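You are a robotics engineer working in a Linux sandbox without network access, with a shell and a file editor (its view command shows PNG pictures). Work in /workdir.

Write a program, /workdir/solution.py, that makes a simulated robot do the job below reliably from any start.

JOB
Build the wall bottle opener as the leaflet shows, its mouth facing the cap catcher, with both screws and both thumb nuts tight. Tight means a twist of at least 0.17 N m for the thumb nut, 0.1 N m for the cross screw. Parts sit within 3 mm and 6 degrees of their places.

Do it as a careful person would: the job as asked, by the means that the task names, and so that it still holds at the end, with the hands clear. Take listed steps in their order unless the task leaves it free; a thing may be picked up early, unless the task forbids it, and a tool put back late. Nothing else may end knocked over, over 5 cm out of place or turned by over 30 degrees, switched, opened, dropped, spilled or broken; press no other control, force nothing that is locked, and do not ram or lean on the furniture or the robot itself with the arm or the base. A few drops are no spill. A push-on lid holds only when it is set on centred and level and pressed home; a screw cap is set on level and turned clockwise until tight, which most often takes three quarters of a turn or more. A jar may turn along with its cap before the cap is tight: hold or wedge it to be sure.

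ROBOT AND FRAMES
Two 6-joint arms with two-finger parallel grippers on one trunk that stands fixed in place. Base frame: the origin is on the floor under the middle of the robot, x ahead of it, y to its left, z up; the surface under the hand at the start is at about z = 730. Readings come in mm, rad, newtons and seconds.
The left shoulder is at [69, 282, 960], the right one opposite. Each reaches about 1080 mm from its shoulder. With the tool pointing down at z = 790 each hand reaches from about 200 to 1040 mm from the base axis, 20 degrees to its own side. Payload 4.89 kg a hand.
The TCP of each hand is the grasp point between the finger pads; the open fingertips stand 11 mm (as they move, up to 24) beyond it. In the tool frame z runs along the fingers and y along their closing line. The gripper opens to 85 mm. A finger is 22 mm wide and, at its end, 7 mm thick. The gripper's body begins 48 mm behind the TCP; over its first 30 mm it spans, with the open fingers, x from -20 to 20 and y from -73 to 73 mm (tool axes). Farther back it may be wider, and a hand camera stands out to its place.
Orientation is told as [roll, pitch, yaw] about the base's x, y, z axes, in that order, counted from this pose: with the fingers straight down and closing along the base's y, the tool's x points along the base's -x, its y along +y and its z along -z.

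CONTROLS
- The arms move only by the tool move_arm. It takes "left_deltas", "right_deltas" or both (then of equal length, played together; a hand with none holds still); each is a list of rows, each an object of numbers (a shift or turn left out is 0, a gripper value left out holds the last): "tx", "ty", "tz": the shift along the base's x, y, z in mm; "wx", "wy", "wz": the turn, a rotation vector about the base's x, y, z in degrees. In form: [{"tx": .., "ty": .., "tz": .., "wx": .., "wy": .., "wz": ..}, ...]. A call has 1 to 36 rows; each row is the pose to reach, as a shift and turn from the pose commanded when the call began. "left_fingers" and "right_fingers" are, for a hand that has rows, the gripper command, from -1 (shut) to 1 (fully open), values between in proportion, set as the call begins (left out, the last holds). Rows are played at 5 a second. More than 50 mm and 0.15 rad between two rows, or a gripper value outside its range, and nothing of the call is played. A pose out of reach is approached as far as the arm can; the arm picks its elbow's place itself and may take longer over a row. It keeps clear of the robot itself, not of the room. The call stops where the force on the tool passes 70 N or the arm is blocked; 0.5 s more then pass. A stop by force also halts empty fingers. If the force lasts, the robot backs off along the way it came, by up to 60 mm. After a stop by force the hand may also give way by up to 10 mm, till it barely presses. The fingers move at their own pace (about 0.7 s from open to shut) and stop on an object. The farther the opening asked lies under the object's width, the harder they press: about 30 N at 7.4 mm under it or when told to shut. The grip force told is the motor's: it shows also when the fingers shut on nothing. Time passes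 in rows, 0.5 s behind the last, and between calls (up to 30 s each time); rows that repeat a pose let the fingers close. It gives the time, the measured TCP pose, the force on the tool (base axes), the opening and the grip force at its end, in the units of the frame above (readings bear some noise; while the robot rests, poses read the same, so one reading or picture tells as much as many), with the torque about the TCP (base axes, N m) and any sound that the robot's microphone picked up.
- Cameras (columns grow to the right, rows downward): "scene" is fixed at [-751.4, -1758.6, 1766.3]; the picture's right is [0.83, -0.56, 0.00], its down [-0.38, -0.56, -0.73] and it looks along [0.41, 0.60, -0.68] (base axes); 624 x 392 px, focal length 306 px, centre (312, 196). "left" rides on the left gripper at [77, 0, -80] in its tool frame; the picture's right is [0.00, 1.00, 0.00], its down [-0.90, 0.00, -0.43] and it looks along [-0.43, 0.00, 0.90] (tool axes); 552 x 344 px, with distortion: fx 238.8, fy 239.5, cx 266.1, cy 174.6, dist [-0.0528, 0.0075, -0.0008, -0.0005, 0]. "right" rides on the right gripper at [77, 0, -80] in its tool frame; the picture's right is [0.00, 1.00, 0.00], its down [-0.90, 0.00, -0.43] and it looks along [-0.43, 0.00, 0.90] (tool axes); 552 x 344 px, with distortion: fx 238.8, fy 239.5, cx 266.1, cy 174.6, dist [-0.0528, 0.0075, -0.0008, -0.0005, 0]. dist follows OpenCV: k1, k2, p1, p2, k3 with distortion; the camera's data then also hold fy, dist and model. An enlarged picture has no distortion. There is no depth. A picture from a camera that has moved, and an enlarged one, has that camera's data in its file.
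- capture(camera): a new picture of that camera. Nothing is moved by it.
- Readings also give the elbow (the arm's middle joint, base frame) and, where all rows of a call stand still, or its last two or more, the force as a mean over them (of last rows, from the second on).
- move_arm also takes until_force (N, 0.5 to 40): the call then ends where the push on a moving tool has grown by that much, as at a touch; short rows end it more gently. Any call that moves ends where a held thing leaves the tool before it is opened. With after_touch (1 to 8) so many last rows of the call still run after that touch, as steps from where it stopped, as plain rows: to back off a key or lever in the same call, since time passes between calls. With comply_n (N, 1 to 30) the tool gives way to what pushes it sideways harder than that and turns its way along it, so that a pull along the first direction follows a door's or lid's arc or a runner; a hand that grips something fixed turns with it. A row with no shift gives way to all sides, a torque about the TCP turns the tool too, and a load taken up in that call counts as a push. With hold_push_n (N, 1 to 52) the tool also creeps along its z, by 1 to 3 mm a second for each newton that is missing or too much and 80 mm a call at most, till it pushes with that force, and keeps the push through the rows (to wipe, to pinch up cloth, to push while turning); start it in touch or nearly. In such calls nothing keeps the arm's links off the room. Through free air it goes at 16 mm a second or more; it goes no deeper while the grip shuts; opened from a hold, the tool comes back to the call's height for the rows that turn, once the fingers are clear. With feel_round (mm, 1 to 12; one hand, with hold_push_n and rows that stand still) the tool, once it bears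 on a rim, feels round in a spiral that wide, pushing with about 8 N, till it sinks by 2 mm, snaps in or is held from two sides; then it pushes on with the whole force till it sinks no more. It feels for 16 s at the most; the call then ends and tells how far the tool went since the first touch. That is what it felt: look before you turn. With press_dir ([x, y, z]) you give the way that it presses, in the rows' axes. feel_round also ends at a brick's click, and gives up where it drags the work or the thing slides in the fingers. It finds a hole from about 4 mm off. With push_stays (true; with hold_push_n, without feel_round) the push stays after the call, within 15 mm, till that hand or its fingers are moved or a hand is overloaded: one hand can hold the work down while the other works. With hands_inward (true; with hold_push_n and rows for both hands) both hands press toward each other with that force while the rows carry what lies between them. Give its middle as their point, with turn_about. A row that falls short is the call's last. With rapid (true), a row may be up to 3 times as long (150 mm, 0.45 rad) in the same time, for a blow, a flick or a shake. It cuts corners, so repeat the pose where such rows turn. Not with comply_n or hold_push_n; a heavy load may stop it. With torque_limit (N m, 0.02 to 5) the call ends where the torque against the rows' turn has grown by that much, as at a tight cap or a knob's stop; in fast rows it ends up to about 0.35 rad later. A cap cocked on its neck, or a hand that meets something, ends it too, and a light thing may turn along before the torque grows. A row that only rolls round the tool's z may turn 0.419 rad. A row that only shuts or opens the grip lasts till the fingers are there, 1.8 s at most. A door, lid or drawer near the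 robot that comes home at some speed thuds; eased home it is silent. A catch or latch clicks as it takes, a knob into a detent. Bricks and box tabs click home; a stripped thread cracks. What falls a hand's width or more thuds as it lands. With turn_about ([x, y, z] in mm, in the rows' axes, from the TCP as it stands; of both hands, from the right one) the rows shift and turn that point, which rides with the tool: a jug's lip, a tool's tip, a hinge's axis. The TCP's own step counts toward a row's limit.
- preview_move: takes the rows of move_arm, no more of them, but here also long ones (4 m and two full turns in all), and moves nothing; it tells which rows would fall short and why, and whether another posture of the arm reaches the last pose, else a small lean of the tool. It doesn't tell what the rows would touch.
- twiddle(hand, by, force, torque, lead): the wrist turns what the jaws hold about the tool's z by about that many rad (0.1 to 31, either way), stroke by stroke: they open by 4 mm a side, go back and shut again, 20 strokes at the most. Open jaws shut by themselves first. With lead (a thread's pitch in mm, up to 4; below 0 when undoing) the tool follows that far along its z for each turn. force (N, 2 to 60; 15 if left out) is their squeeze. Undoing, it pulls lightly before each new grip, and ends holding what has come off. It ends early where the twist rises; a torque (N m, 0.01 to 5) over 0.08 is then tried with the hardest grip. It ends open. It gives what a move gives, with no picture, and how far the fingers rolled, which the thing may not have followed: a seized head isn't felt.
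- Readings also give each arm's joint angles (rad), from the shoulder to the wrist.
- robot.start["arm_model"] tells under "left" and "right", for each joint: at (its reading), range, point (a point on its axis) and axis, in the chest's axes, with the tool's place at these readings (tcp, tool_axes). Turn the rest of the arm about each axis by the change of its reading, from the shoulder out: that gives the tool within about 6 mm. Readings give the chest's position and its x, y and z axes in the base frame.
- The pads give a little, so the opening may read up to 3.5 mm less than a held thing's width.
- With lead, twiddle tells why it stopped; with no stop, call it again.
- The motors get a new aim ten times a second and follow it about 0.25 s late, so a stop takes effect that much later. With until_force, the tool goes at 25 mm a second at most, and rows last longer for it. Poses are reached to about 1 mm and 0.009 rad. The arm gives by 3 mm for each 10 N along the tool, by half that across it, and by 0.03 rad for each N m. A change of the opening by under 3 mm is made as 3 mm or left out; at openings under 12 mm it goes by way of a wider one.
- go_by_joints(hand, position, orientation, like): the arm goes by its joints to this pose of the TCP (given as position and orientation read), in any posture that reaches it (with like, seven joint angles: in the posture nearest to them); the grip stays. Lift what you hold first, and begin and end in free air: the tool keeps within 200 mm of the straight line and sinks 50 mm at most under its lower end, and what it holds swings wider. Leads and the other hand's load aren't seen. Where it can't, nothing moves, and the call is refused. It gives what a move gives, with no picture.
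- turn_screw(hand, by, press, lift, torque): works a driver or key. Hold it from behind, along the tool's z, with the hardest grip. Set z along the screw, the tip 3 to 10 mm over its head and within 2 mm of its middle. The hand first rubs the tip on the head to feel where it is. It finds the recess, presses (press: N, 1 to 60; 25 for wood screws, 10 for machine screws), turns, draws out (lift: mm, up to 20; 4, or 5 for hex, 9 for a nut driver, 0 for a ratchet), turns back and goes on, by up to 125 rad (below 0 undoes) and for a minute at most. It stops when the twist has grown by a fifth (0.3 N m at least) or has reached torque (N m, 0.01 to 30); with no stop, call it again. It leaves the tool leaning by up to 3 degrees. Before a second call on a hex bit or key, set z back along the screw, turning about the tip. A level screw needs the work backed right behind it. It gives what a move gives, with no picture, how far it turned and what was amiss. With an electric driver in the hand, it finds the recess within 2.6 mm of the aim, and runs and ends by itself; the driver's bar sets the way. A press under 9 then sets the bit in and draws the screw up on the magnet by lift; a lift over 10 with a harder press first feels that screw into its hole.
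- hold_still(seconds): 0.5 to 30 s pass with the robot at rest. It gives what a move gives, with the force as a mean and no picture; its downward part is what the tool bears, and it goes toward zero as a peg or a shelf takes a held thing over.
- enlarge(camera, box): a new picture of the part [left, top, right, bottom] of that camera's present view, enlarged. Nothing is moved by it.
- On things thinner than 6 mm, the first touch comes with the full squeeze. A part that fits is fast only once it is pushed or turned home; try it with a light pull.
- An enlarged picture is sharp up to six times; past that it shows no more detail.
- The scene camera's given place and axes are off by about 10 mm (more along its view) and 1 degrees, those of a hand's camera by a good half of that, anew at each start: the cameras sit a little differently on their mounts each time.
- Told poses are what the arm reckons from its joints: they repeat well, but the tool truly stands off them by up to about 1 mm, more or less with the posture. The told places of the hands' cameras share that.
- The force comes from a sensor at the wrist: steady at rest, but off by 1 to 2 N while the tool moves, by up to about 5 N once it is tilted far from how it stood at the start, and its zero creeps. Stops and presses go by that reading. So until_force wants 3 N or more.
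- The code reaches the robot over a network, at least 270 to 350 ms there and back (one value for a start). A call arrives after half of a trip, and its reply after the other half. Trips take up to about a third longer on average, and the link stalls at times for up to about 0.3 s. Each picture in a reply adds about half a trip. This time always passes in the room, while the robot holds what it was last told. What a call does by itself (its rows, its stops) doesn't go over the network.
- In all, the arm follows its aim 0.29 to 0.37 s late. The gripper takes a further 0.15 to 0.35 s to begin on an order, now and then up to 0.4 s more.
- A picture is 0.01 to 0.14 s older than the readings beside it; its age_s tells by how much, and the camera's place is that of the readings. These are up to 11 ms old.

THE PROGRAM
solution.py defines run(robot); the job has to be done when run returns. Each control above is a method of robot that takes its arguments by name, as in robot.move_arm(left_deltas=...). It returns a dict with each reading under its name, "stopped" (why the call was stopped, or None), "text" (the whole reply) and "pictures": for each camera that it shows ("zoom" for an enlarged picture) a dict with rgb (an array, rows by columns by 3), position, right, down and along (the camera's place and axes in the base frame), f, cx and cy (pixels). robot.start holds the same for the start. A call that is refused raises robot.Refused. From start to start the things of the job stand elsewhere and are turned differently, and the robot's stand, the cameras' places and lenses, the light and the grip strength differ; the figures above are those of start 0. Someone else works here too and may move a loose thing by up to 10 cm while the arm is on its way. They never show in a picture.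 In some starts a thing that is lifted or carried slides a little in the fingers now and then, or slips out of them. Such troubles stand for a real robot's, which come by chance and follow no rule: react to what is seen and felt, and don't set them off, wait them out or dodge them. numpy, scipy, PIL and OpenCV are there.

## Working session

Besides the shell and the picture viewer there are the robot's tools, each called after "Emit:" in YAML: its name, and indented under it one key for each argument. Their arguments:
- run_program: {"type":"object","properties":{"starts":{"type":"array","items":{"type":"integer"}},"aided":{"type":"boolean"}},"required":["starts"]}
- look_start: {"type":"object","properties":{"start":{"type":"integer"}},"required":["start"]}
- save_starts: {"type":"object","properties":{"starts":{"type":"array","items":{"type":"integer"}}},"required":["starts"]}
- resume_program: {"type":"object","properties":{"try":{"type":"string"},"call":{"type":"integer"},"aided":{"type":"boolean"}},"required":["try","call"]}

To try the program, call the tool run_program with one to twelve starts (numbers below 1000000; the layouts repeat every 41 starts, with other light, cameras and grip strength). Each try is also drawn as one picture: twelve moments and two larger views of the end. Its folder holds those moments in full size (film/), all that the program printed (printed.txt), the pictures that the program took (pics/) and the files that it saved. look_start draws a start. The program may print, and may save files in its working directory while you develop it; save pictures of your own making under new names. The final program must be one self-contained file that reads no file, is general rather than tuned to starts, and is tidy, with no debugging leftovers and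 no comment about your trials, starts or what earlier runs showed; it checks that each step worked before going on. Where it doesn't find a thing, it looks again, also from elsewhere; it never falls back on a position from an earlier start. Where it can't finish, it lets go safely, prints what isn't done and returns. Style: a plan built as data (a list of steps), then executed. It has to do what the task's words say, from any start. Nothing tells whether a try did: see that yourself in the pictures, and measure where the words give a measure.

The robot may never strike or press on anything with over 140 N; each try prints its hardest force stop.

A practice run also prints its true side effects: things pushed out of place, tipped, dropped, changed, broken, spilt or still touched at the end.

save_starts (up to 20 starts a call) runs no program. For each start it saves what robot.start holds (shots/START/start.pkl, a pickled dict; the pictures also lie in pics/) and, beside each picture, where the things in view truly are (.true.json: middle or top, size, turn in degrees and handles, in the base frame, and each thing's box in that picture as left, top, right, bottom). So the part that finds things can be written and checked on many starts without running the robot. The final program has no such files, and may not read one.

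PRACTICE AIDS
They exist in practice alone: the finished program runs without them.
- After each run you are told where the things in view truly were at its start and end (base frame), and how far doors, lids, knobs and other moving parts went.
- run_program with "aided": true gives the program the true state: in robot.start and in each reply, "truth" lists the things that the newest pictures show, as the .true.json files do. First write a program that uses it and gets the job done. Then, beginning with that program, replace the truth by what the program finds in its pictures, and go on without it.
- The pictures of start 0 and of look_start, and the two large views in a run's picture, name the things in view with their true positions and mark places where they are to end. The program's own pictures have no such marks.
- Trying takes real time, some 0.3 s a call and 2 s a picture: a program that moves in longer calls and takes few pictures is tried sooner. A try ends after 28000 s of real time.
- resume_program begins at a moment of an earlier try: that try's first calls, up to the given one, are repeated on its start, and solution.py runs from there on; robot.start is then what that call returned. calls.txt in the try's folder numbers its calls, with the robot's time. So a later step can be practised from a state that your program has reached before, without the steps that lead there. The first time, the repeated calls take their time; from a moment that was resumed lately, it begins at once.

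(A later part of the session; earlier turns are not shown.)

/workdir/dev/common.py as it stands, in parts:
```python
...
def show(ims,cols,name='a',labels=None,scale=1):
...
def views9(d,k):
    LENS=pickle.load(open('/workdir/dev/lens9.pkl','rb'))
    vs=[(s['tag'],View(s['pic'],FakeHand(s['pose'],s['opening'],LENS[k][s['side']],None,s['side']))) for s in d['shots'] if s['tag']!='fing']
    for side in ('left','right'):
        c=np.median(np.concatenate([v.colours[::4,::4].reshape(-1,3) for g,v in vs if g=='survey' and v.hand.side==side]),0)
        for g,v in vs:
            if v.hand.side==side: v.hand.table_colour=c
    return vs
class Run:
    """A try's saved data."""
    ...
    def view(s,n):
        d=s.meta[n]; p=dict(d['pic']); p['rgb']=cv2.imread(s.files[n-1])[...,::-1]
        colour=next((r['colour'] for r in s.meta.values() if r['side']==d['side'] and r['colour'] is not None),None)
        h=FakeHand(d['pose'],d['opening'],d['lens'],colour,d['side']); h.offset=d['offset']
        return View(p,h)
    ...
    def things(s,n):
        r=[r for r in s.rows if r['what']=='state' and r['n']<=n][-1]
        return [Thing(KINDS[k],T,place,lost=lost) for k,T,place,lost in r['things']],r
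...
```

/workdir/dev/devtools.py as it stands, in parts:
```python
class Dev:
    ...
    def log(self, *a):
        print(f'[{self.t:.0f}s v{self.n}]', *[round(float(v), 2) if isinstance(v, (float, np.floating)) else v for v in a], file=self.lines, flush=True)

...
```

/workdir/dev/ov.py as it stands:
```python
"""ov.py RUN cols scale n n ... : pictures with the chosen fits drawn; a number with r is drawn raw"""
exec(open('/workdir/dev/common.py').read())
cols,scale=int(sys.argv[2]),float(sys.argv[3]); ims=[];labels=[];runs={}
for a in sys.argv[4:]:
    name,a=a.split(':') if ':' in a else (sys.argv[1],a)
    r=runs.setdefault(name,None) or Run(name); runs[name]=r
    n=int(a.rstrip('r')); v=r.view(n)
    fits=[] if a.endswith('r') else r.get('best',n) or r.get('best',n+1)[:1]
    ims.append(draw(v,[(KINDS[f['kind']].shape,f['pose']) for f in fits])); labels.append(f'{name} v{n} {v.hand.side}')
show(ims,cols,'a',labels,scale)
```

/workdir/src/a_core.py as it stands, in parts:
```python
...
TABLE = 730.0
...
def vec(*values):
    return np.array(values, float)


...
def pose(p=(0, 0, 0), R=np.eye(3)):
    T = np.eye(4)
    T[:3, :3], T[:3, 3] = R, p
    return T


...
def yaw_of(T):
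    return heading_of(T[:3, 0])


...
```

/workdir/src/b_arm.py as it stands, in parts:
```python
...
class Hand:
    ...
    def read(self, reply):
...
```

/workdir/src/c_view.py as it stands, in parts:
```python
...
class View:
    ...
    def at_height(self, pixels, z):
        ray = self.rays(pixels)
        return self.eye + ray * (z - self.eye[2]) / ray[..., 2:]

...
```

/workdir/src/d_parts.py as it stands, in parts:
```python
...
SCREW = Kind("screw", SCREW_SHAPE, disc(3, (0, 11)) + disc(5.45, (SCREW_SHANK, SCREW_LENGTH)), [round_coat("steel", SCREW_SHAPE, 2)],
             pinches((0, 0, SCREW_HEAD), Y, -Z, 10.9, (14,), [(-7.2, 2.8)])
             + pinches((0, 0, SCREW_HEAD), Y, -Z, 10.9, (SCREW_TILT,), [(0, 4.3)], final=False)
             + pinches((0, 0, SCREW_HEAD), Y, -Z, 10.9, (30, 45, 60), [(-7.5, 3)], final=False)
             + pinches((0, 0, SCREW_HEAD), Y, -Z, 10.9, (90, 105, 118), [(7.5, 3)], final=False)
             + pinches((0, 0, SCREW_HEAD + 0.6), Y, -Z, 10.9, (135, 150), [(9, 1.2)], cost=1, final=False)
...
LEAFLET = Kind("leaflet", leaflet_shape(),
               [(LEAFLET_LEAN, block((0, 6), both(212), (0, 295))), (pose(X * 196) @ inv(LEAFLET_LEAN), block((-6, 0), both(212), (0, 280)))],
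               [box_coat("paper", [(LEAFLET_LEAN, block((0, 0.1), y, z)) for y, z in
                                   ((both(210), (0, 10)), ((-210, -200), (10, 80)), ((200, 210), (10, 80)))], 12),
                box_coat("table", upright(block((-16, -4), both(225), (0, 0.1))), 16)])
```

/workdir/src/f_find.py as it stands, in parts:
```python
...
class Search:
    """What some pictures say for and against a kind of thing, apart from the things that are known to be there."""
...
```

```bash
cd /workdir && cat > dev/lg.sh <<'EOF'
#!/bin/bash
# lg.sh RUN from to [width] : log lines between two times
awk -v a=$2 -v b=$3 '{t=substr($1,2)+0} t>=a && t<=b' /workdir/runs/$1/log.txt | grep -v "  survey" | sed -E 's/ scores \[.*//; s/\[ +/[/g; s/ +/ /g; s/ \]/]/g' | cut -c1-${4:-170}
EOF
chmod +x dev/lg.sh; dev/lg.sh 019_start5 78 290; echo; dev/lg.sh 019_start0 150 310
```

```text
[86s v20] lens left 0.96 1 [-0.52 1.69 -4.05] [-0.23 0.16 -0.42] [-0.07 -0.1 -0.03]
[86s v20] STEP seat the opener in its pocket cpu 30
[123s v22] recognised opener left support 0.93 fill 0.77 at [799. 291. 746.] err [0.4 -0.2 0.] yaw -0 tilt 0/0
[123s v22] leg opener left grip 1 last lean 0
[127s v23] last look opener support 0.79 243 moved [0.7 -0.2 0.31] err [1.1 -0.4 0.3] yaw -0 tilt 0/0
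[135s v23] grasp opener left opening 42.0 of 40.6 force [-0.65 0.32 0.04]
[136s v24] load opener support 0.77 157 slid [0.25 -0.23 -0.23] [0.06 0.58 -0.18] err [-0.1 0.3 -0.1] yaw -0 tilt 1/0
[143s v25] board backboard support 0.96 150 moved [-0.65 -0.03 0.12] err [-0. -0.3 0.1] yaw -0 tilt 0/0
[143s v26] load opener support 0.77 163 slid [-0.12 -0.05 -0.12] [-0.12 0.91 -0.13] err [-0.1 -0.5 0.3] yaw -0 tilt 4/3
[147s v27] board backboard support 1.0 169 moved [0.2 -0.16 0.7] err [0.2 -0.4 0.8] yaw -0 tilt 0/0
[147s v28] load opener support 0.85 163 slid [0.06 0.01 -0.09] [-0.15 -0.06 -0.23] err [-0.3 -0.1 1.2] yaw 1 tilt 4/3
[153s v29] load opener support 0.89 130 slid [-0.12 0. -0.24] [-0.16 -0.59 -0.04] err [-0.3 -0.3 0.6] yaw -0 tilt 1/1
[153s v29] press_in opener 3.0 0 highest 1.45 at [-1.29 -1.47 0.78] force [0.6 -2.4 1.3]
[173s v31] board backboard support 0.86 678 moved [1.5 -2.75 -0.84] err [-0.3 -1.2 -0.] yaw -0 tilt 0/0
[173s v31] confirm opener support 0.72 427 off [-0.42 0.76 -0.36] [-0.04 0.1 -0.02] err [-0.5 -1. -0.4] yaw -0 tilt 0/0
[173s v31] STEP set the first screw in its hole cpu 36
[190s v33] recognised screw left support 0.34 fill 0.82 at [837. 182. 734.] err [8. 7. 0.4] yaw -29 tilt 74/74
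[206s v37] recognised screw left support 0.35 fill 0.79 at [837. 181. 734.] err [7.9 6. 0.4] yaw -33 tilt 74/74
[215s v39] recognised screw left support 0.44 fill 0.57 at [847. 109. 738.] err [1.1 3. 3.6] yaw -156 tilt 180/74
[215s v39] leg screw NONE
[215s v39] shove screw left 0.0 [866.62 101.32 755.8] [-41.85 16.53 -0.]
[245s v41] recognised screw left support 0.44 fill 0.46 at [823. 118. 734.] err [1.5 3.3 0.4] yaw -46 tilt 74/74
[245s v41] leg screw left grip 2 stop at [507. 300. 732.] lean 0
[248s v42] last look screw support 0.44 206 moved [0.09 -0.48 -0.] err [1.6 2.9 0.4] yaw -37 tilt 74/74
[257s v42] grasp screw left opening 10.8 of 10.9 force [-0.32 0.39 0.02]
[258s v43] load screw support 0.66 138 slid [0.23 -0.62 0.07] [0.02 -0.04 0.03] err [0.4 -0.5 -0.] yaw -41 tilt 75/74
[279s v45] recognised screw left support 0.75 fill 0.38 at [501. 300. 734.] err [-0.3 0.4 0.5] yaw -43 tilt 74/74
[279s v45] leg screw right grip 1 last lean 60

[152s v25] board backboard support 0.98 147 moved [-0.63 -0.31 -0.09] err [-0.9 0.9 -0.1] yaw -0 tilt 0/0
[152s v26] load opener support 0.66 158 slid [0.12 -0.06 -0.12] [-0.18 -0.47 -0.02] err [-0.3 0.7 -0.7] yaw -0 tilt 4/4
[155s v27] board backboard support 1.0 172 moved [-0.25 0.13 -0.22] err [-1.1 1.1 -0.3] yaw -0 tilt 0/0
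[155s v28] load opener support 0.61 158 slid [0.04 0.02 -0.15] [-0.04 -0.31 -0.12] err [-0.8 0.2 -0.1] yaw -0 tilt 3/4
[162s v29] load opener support 0.75 133 slid [1.23 0.16 -0.24] [0.64 1.88 -0.08] err [-0.5 -1. -0.4] yaw -0 tilt 2/0
[162s v29] press_in opener 3.0 0 highest 1.98 at [0.6 -1.64 0.95] force [-0.2 3. 3.6]
[184s v31] board backboard support 0.98 882 moved [-0.65 2.09 0.32] err [-0.8 1.2 0.] yaw 0 tilt 0/0
[184s v31] confirm opener support 0.75 422 off [-0.38 0.2 1.42] [-0.54 -0.34 -0.68] err [-0.4 1.4 1.4] yaw -1 tilt 1/0
[184s v31] STEP set the first screw in its hole cpu 34
[193s v33] recognised screw left support 0.67 fill 0.47 at [757. 320. 734.] err [-0.6 1. 0.4] yaw -1 tilt 75/74
[193s v33] leg screw left grip 3 stop at [535. 115. 732.] lean 0
[198s v34] last look screw support 0.81 241 moved [0.19 -0.09 0.01] err [-0.4 0.9 0.4] yaw -1 tilt 75/74
[206s v34] grasp screw left opening 10.8 of 10.9 force [-0.77 -0.21 0.34]
[208s v35] load screw support 0.9 179 slid [-0.1 -0.14 -0.06] [0.01 -0.09 -0.03] err [0.4 0.4 0.1] yaw -1 tilt 74/74
[232s v37] recognised screw left support 0.71 fill 0.58 at [540. 119. 734.] err [-0. 1.1 0.5] yaw -44 tilt 75/74
[232s v37] leg screw left grip 1 last lean 61
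[237s v38] last look screw support 0.74 205 moved [0.93 0.52 -0.] err [0.9 1.6 0.5] yaw -45 tilt 75/74
[246s v38] grasp screw left opening 10.4 of 10.9 force [-3.76 -1.38 6.41]
[248s v39] load screw support 0.83 146 slid [0.51 -0.15 -0.36] [-0.03 1.57 0.05] err [0.7 2. 1.] yaw -51 tilt 76/75
[252s v40] board backboard support 0.96 441 moved [-0.13 -0.49 0.16] err [-0.9 0.7 0.2] yaw 0 tilt 0/0
[252s v41] load screw support 0.71 143 slid [-0.02 0.01 -0.02] [-0.03 0.05 0.01] err [-0.8 1.1 0.7] yaw 81 tilt 0/2
[256s v42] board backboard support 0.86 327 moved [0.5 -0.11 -0.1] err [-0.4 0.6 0.1] yaw 0 tilt 0/0
[256s v43] load screw support 0.84 143 slid [0.01 -0.06 -0.06] [-0. 0. 0.01] err [-0.7 1. 1.5] yaw 82 tilt 0/2
[261s v43] lower screw at [0.93 0.29 6.16] force [0.8 0.2 -0.2]
[269s v43] lower screw at [0.75 -0.48 0.34] force [1.2 -1. -5.4]
[284s v45] board backboard support 0.94 256 moved [-0.21 -0.32 0.13] err [-0.6 1.2 0.2] yaw 0 tilt 0/0
[284s v45] confirm screw support 0.55 308 off [1.21 -0.3 5.84] [-3.67 -1.82 0.] err [0.3 0.8 -0.] yaw 93 tilt 4/0
[284s v45] STEP set the second screw in its hole cpu 41
[293s v47] recognised screw left support 0.24 fill 0.65 at [990. 265. 734.] err [125.9 256.1 0.4] yaw -66 tilt 75/74
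[306s v49] SETBACK Setback('the left hand fell short by 13 mm (None)') follow:209 < cross:1285 < travel:1253 < look_at:1340 < recognise:1386 < inspect:1379 < fetch:1591 <
[306s v49] STEP set the second screw in its hole cpu 45
```

```bash
cd /workdir && python3 dev/ov.py 019_start5 4 0.62 32 33 38 39 40 41 44 45 019_start0:32 019_start0:33 019_start0:46 019_start0:47; dev/lg.sh 019_start0 300 400 260 | grep -v STEP | cut -c1-250 | head -8;  dev/lg.sh 019_start5 290 330 260
```

```text
[306s v49] SETBACK Setback('the left hand fell short by 13 mm (None)') follow:209 < cross:1285 < travel:1253 < look_at:1340 < recognise:1386 < inspect:1379 < fetch:1591 < pick:1887 < set_screw:1942
[312s v49] SETBACK Setback('the left hand fell short by 26 mm (None)') follow:209 < cross:1285 < travel:1253 < look_at:1340 < whereabouts:1368 < inspect:1375 < fetch:1591 < pick:1887 < set_screw:1942
[323s v51] SETBACK Setback('the left hand fell short by 6 mm (None)') follow:209 < cross:1285 < travel:1253 < look_at:1340 < recognise:1386 < inspect:1379 < fetch:1591 < pick:1887 < set_screw:1942
[340s v53] SETBACK Setback('the left hand fell short by 7 mm (None)') follow:209 < cross:1285 < travel:1253 < look_at:1340 < recognise:1386 < inspect:1379 < fetch:1591 < pick:1887 < set_screw:1942
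[356s v55] SETBACK Setback('the left hand fell short by 12 mm (None)') follow:209 < cross:1285 < travel:1253 < look_at:1340 < recognise:1386 < inspect:1379 < fetch:1591 < pick:1887 < set_screw:1942
[360s v55] SETBACK Setback('the left hand fell short by 25 mm (None)') follow:209 < cross:1285 < travel:1253 < look_at:1340 < whereabouts:1368 < inspect:1375 < fetch:1591 < pick:1887 < set_screw:1942
[373s v57] SETBACK Setback('the left hand fell short by 7 mm (None)') follow:209 < cross:1285 < travel:1253 < look_at:1340 < recognise:1386 < inspect:1379 < fetch:1591 < pick:1887 < set_screw:1942
[389s v59] SETBACK Setback('the left hand fell short by 12 mm (None)') follow:209 < cross:1285 < travel:1253 < look_at:1340 < recognise:1386 < inspect:1379 < fetch:1591 < pick:1887 < set_screw:1942
[293s v45] SETBACK Setback('the right hand fell short by 71 mm (None)') follow:209 < cross:1285 < travel:1253 < take:1478 < fetch:1604 < pick:1887 < set_screw:1942
[293s v45] STEP set the first screw in its hole cpu 50
[308s v47] recognised screw left support 0.74 fill 0.34 at [501. 300. 734.] err [-0.4 0.2 0.5] yaw -43 tilt 74/74
[308s v47] leg screw right grip 1 last lean 60
[322s v47] SETBACK Setback('the right hand fell short by 68 mm (None)') follow:209 < cross:1285 < travel:1253 < take:1478 < fetch:1604 < pick:1887 < set_screw:1942
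[322s v47] STEP set the first screw in its hole cpu 53
```

View /workdir/pics/a.png

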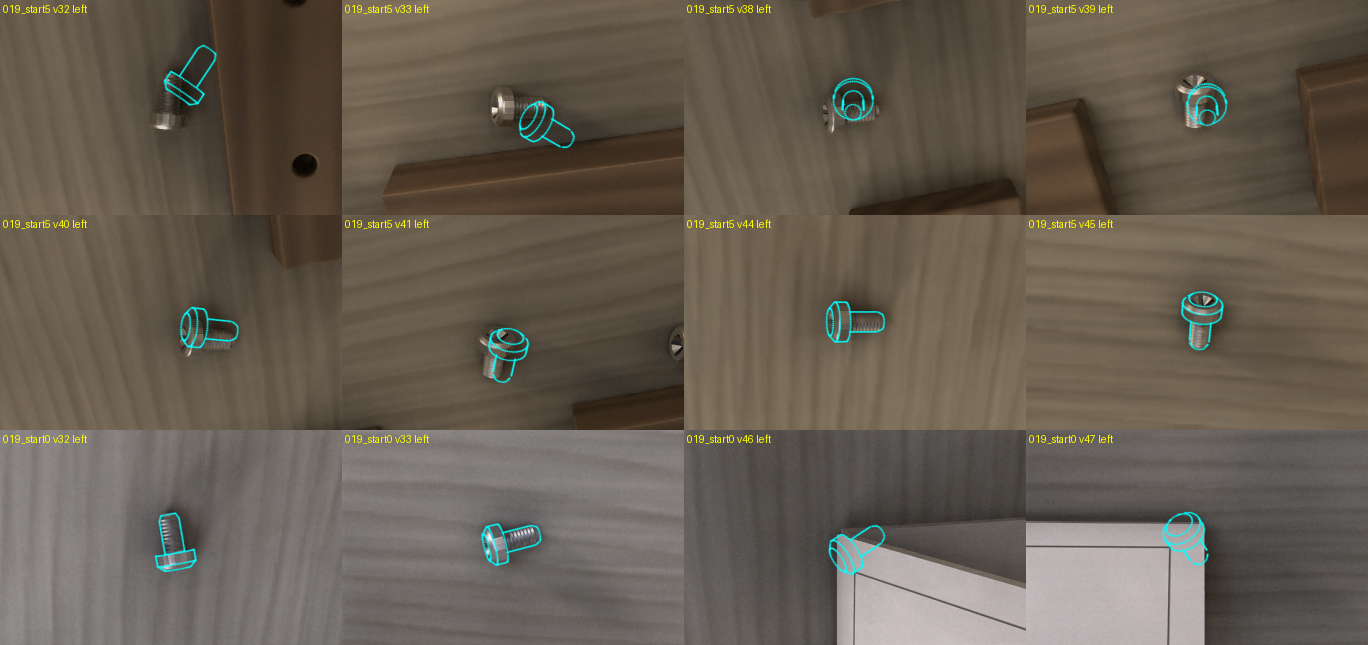

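```bash
cd /workdir && cat > /tmp/d6.py <<'EOF'
exec(open('/workdir/dev/common.py').read())
ims=[]
for name,ns in (('019_start5',(32,33,38,39,40,41)),('019_start0',(33,47))):
    r=Run(name)
    for n in ns:
        v=r.view(n); things,_=r.things(n+1)
        known=[t for t in things if t.kind is not SCREW]
        m=Search(SCREW,[v],known).maps[v][0]
        ims+= [v.rgb[60:290,150:400]*1.5, np.dstack([(m[...,0]+1)*127,(m[...,0]+1)*127,m[...,1]*128+(m[...,0]+1)*63])[60:290,150:400]]
show(ims,6,scale=0.9)
print([ (t.kind.name,t.pose[:3,3],yaw_of(t.pose)) for t in things if t.kind is LEAFLET])
EOF
python3 /tmp/d6.py; grep -h "survey leaflet" runs/019*/log.txt
```

```text
[('leaflet', array([ 501.8 , -394.77,  732.05]), np.float64(-2.5692593069992125))]
[87s v20]   survey leaflet  [ 600. -399.  870.] err [-472.3 -454.2    6.6] yaw 89 tilt 0/0
[84s v20]   survey leaflet  [ 471. -332.  870.] err [-556.3 -431.8    6.6] yaw -87 tilt 0/0
[86s v20]   survey leaflet  [ 551. -390.  870.] err [-475.5 -440.1    6.6] yaw 88 tilt 0/0
```

View /workdir/pics/a.png

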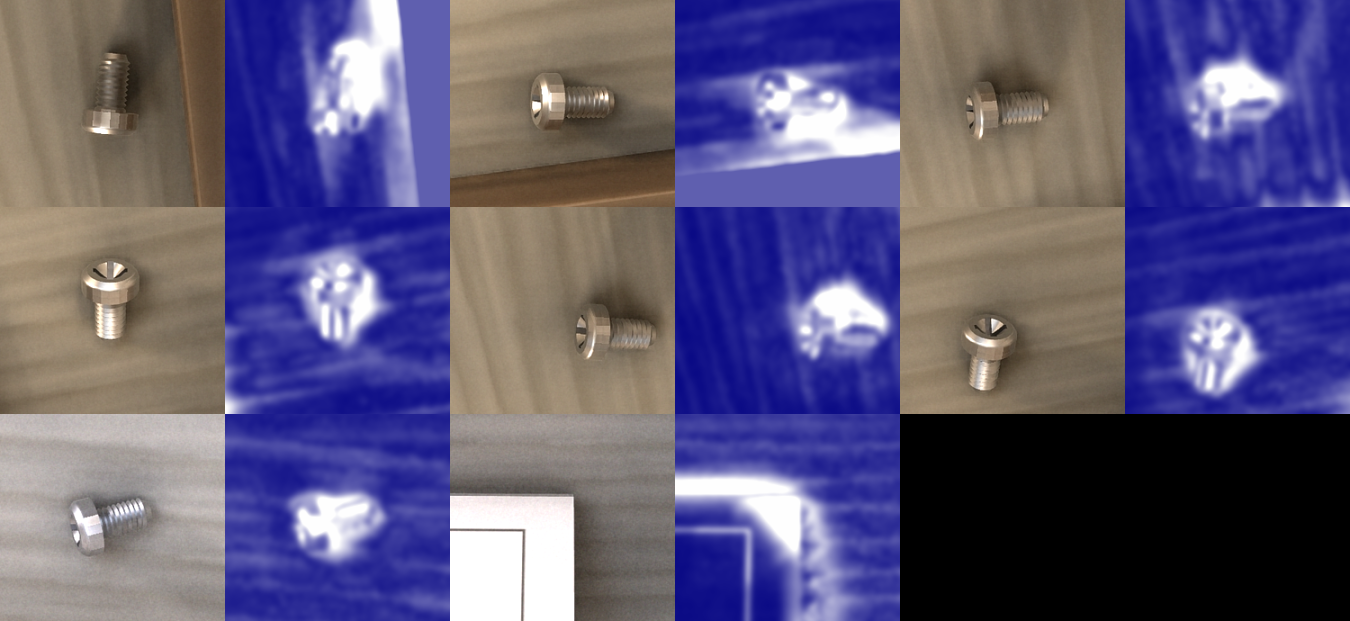

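```bash
cd /workdir && cat > /tmp/d7.py <<'EOF'
exec(open('/workdir/dev/common.py').read())
vs=[]
for name,ns in (('019_start5',(32,33,38,40)),('019_start0',(33,47))):
    r=Run(name); vs+=[r.view(n) for n in ns]
for k in (2,9,14,17,20,28,33,38):
    d=pickle.load(open(f'runs/009_start{k}/data.pkl','rb'))
    vs+=[v for tag,v in views9(d,k) if tag[0]=='cross screw'][:2 if k in(20,28) else 1]
ims=[]
for v in vs:
    c=v.colours-v.hand.table_colour
    scale=v.scale(v.at_height(vec(276,173),TABLE))
    L=cv2.GaussianBlur(c[...,2],(0,0),0.6)
    fine=L-cv2.GaussianBlur(L,(0,0),0.45*scale)
    e=np.sqrt(cv2.GaussianBlur(fine*fine,(0,0),0.45*scale))
    print(round(scale,1),np.percentile(e,[50,90,99.5]).round(4)*100)
    s=1/(1+(0.02/np.maximum(e,1e-5))**4)
    ims+=[v.rgb[70:280,170:380]*1.3,np.dstack([s*255]*3)[70:280,170:380]]
show(ims,8,scale=0.8)
EOF
python3 /tmp/d7.py
```

```text
5.6 [ 0.78  1.37 13.79]
5.6 [ 0.78  2.52 11.97]
5.7 [ 0.74  1.5  10.49]
5.5 [0.7  1.17 8.87]
5.6 [ 0.89  1.29 11.97]
5.6 [ 1.07  2.03 19.36]
6.8 [ 0.95  1.41 10.79]
6.6 [0.53 0.97 9.85]
6.9 [ 1.02  1.41 11.92]
7.0 [ 0.64  1.15 10.54]
6.6 [ 0.61  1.14 11.35]
6.3 [ 0.82  5.02 15.32]
6.9 [ 0.54  1.05 12.61]
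6.5 [ 0.97  4.19 15.86]
6.9 [ 0.83  6.44 21.12]
6.6 [ 0.61  1.07 10.45]
```

View /workdir/pics/a.png

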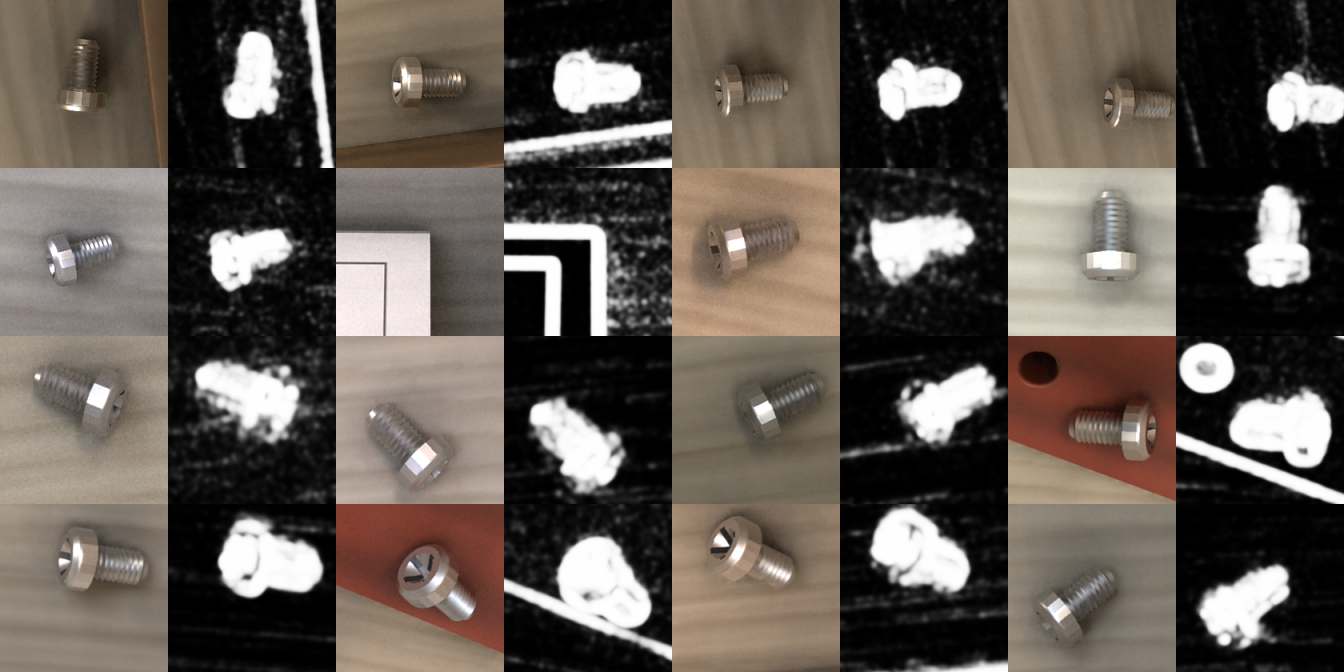

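```bash
cd /workdir && ls -la . src dev runs | head -150 && wc -l src/*.py
```

```text
.:
total 164
drwxr-xr-x 10 agent agent   4096 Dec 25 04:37 .
drwxr-xr-x 22 root  root    4096 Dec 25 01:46 ..
drwxr-xr-x  2 agent agent   4096 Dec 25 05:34 __pycache__
drwxr-xr-x  2 agent agent   4096 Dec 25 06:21 dev
drwxr-xr-x  3 agent agent   4096 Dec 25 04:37 old
drwxr-xr-x  2 agent agent   4096 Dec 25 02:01 pics
drwxr-xr-x 46 agent agent   4096 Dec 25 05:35 runs
drwxr-xr-x 46 agent agent   4096 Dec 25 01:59 shots
-rw-r--r--  1 agent agent 115669 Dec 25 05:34 solution.py
drwxr-xr-x  2 agent agent   4096 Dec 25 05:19 src
drwxr-xr-x  3 agent agent   4096 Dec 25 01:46 start0

dev:
total 11400
drwxr-xr-x  2 agent agent     4096 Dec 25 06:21 .
drwxr-xr-x 10 agent agent     4096 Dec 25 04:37 ..
-rw-r--r--  1 agent agent     2068 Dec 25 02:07 base.py
-rwxr-xr-x  1 agent agent      108 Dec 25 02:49 build.sh
-rw-r--r--  1 agent agent     2418 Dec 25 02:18 cal1.py
-rw-r--r--  1 agent agent     2083 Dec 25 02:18 cal2.py
-rw-r--r--  1 agent agent     2763 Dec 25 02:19 cal3.py
-rw-r--r--  1 agent agent     2859 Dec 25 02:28 cal8.pkl
-rw-r--r--  1 agent agent      324 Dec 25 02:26 cl.py
-rw-r--r--  1 agent agent 11481429 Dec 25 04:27 col.pkl
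-rw-r--r--  1 agent agent     2138 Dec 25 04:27 col1.py
-rw-r--r--  1 agent agent     1211 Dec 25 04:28 col2.py
-rw-r--r--  1 agent agent     1684 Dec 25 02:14 collect1.py
-rw-r--r--  1 agent agent     2861 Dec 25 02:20 collect2.py
-rw-r--r--  1 agent agent     3345 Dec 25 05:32 common.py
-rw-r--r--  1 agent agent     6752 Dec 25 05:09 devtools.py
-rw-r--r--  1 agent agent     1932 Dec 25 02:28 dims.py
-rw-r--r--  1 agent agent     1094 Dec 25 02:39 exp1.py
-rw-r--r--  1 agent agent      756 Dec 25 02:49 exp2.py
-rw-r--r--  1 agent agent     1049 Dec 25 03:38 exp3.py
-rw-r--r--  1 agent agent     1341 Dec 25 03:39 exp4.py
-rw-r--r--  1 agent agent     3169 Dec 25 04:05 exp5.py
-rw-r--r--  1 agent agent      670 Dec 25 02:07 kin.py
-rw-r--r--  1 agent agent     4093 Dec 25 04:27 lens9.pkl
-rwxr-xr-x  1 agent agent      251 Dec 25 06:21 lg.sh
-rw-r--r--  1 agent agent     7515 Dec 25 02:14 lib0.py
-rw-r--r--  1 agent agent      472 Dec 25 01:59 mont.py
-rw-r--r--  1 agent agent      582 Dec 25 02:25 mos.py
-rw-r--r--  1 agent agent      627 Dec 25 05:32 ov.py
-rw-r--r--  1 agent agent     3551 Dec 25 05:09 planall.py
-rw-r--r--  1 agent agent     1032 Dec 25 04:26 prep9.py
-rw-r--r--  1 agent agent      858 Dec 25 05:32 recog.py
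-rw-r--r--  1 agent agent      962 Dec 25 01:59 stats.py
-rw-r--r--  1 agent agent     2053 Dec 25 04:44 tfind.py
-rw-r--r--  1 agent agent      576 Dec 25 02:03 tile.py
-rw-r--r--  1 agent agent    37677 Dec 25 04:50 truth9.pkl

runs:
total 184
drwxr-xr-x 46 agent agent 4096 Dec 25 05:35 .
drwxr-xr-x 10 agent agent 4096 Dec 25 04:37 ..
drwxr-xr-x  3 agent agent 4096 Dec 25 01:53 002_start1
drwxr-xr-x  4 agent agent 4096 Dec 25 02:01 005_start0
drwxr-xr-x  4 agent agent 4096 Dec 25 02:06 006_start0
drwxr-xr-x  4 agent agent 4096 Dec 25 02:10 007_start0
drwxr-xr-x  4 agent agent 4096 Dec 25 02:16 008_start0
drwxr-xr-x  4 agent agent 4096 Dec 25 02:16 008_start12
drwxr-xr-x  4 agent agent 4096 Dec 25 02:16 008_start24
drwxr-xr-x  4 agent agent 4096 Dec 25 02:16 008_start5
drwxr-xr-x  4 agent agent 4096 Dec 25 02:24 009_start14
drwxr-xr-x  4 agent agent 4096 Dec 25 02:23 009_start17
drwxr-xr-x  4 agent agent 4096 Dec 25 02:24 009_start18
drwxr-xr-x  4 agent agent 4096 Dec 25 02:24 009_start2
drwxr-xr-x  4 agent agent 4096 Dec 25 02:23 009_start20
drwxr-xr-x  4 agent agent 4096 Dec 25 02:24 009_start26
drwxr-xr-x  4 agent agent 4096 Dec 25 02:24 009_start28
drwxr-xr-x  4 agent agent 4096 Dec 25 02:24 009_start33
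drwxr-xr-x  4 agent agent 4096 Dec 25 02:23 009_start34
drwxr-xr-x  4 agent agent 4096 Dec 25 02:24 009_start37
drwxr-xr-x  4 agent agent 4096 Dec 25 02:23 009_start38
drwxr-xr-x  4 agent agent 4096 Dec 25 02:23 009_start9
drwxr-xr-x  4 agent agent 4096 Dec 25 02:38 010_start0
drwxr-xr-x  4 agent agent 4096 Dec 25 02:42 011_start0
drwxr-xr-x  4 agent agent 4096 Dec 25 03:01 012_start0
drwxr-xr-x  4 agent agent 4096 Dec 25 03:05 013_start0
drwxr-xr-x  4 agent agent 4096 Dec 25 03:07 014_start0
drwxr-xr-x  4 agent agent 4096 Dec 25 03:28 015_start0
drwxr-xr-x  4 agent agent 4096 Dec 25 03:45 016_start0
drwxr-xr-x  4 agent agent 4096 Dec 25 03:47 016_start1
drwxr-xr-x  4 agent agent 4096 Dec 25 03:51 016_start10
drwxr-xr-x  4 agent agent 4096 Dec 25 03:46 016_start3
drwxr-xr-x  4 agent agent 4096 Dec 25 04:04 016_start4
drwxr-xr-x  4 agent agent 4096 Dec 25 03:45 016_start5
drwxr-xr-x  4 agent agent 4096 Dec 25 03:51 016_start6
drwxr-xr-x  4 agent agent 4096 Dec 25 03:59 016_start7
drwxr-xr-x  4 agent agent 4096 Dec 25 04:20 017_start1
drwxr-xr-x  4 agent agent 4096 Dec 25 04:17 017_start12
drwxr-xr-x  4 agent agent 4096 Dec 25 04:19 017_start4
drwxr-xr-x  4 agent agent 4096 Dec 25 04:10 017_start6
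drwxr-xr-x  4 agent agent 4096 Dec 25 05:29 018_start0
drwxr-xr-x  4 agent agent 4096 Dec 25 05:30 018_start34
drwxr-xr-x  4 agent agent 4096 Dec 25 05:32 018_start5
drwxr-xr-x  4 agent agent 4096 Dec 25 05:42 019_start0
drwxr-xr-x  4 agent agent 4096 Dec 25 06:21 019_start34
drwxr-xr-x  4 agent agent 4096 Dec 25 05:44 019_start5

src:
total 128
drwxr-xr-x  2 agent agent  4096 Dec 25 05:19 .
drwxr-xr-x 10 agent agent  4096 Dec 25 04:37 ..
-rw-r--r--  1 agent agent  2647 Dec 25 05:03 a_core.py
-rw-r--r--  1 agent agent  7996 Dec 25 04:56 b_arm.py
-rw-r--r--  1 agent agent 16248 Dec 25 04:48 c_view.py
-rw-r--r--  1 agent agent 16029 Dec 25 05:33 d_parts.py
-rw-r--r--  1 agent agent  9250 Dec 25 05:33 e_plan.py
-rw-r--r--  1 agent agent  7262 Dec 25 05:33 f_find.py
-rw-r--r--  1 agent agent 28836 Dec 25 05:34 g_bench.py
-rw-r--r--  1 agent agent 17274 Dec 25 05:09 h_jobs.py
-rw-r--r--  1 agent agent  3375 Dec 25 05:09 i_run.py
   103 src/a_core.py
   152 src/b_arm.py
   315 src/c_view.py
   290 src/d_parts.py
   173 src/e_plan.py
   116 src/f_find.py
   515 src/g_bench.py
   403 src/h_jobs.py
    71 src/i_run.py
  2138 total
```

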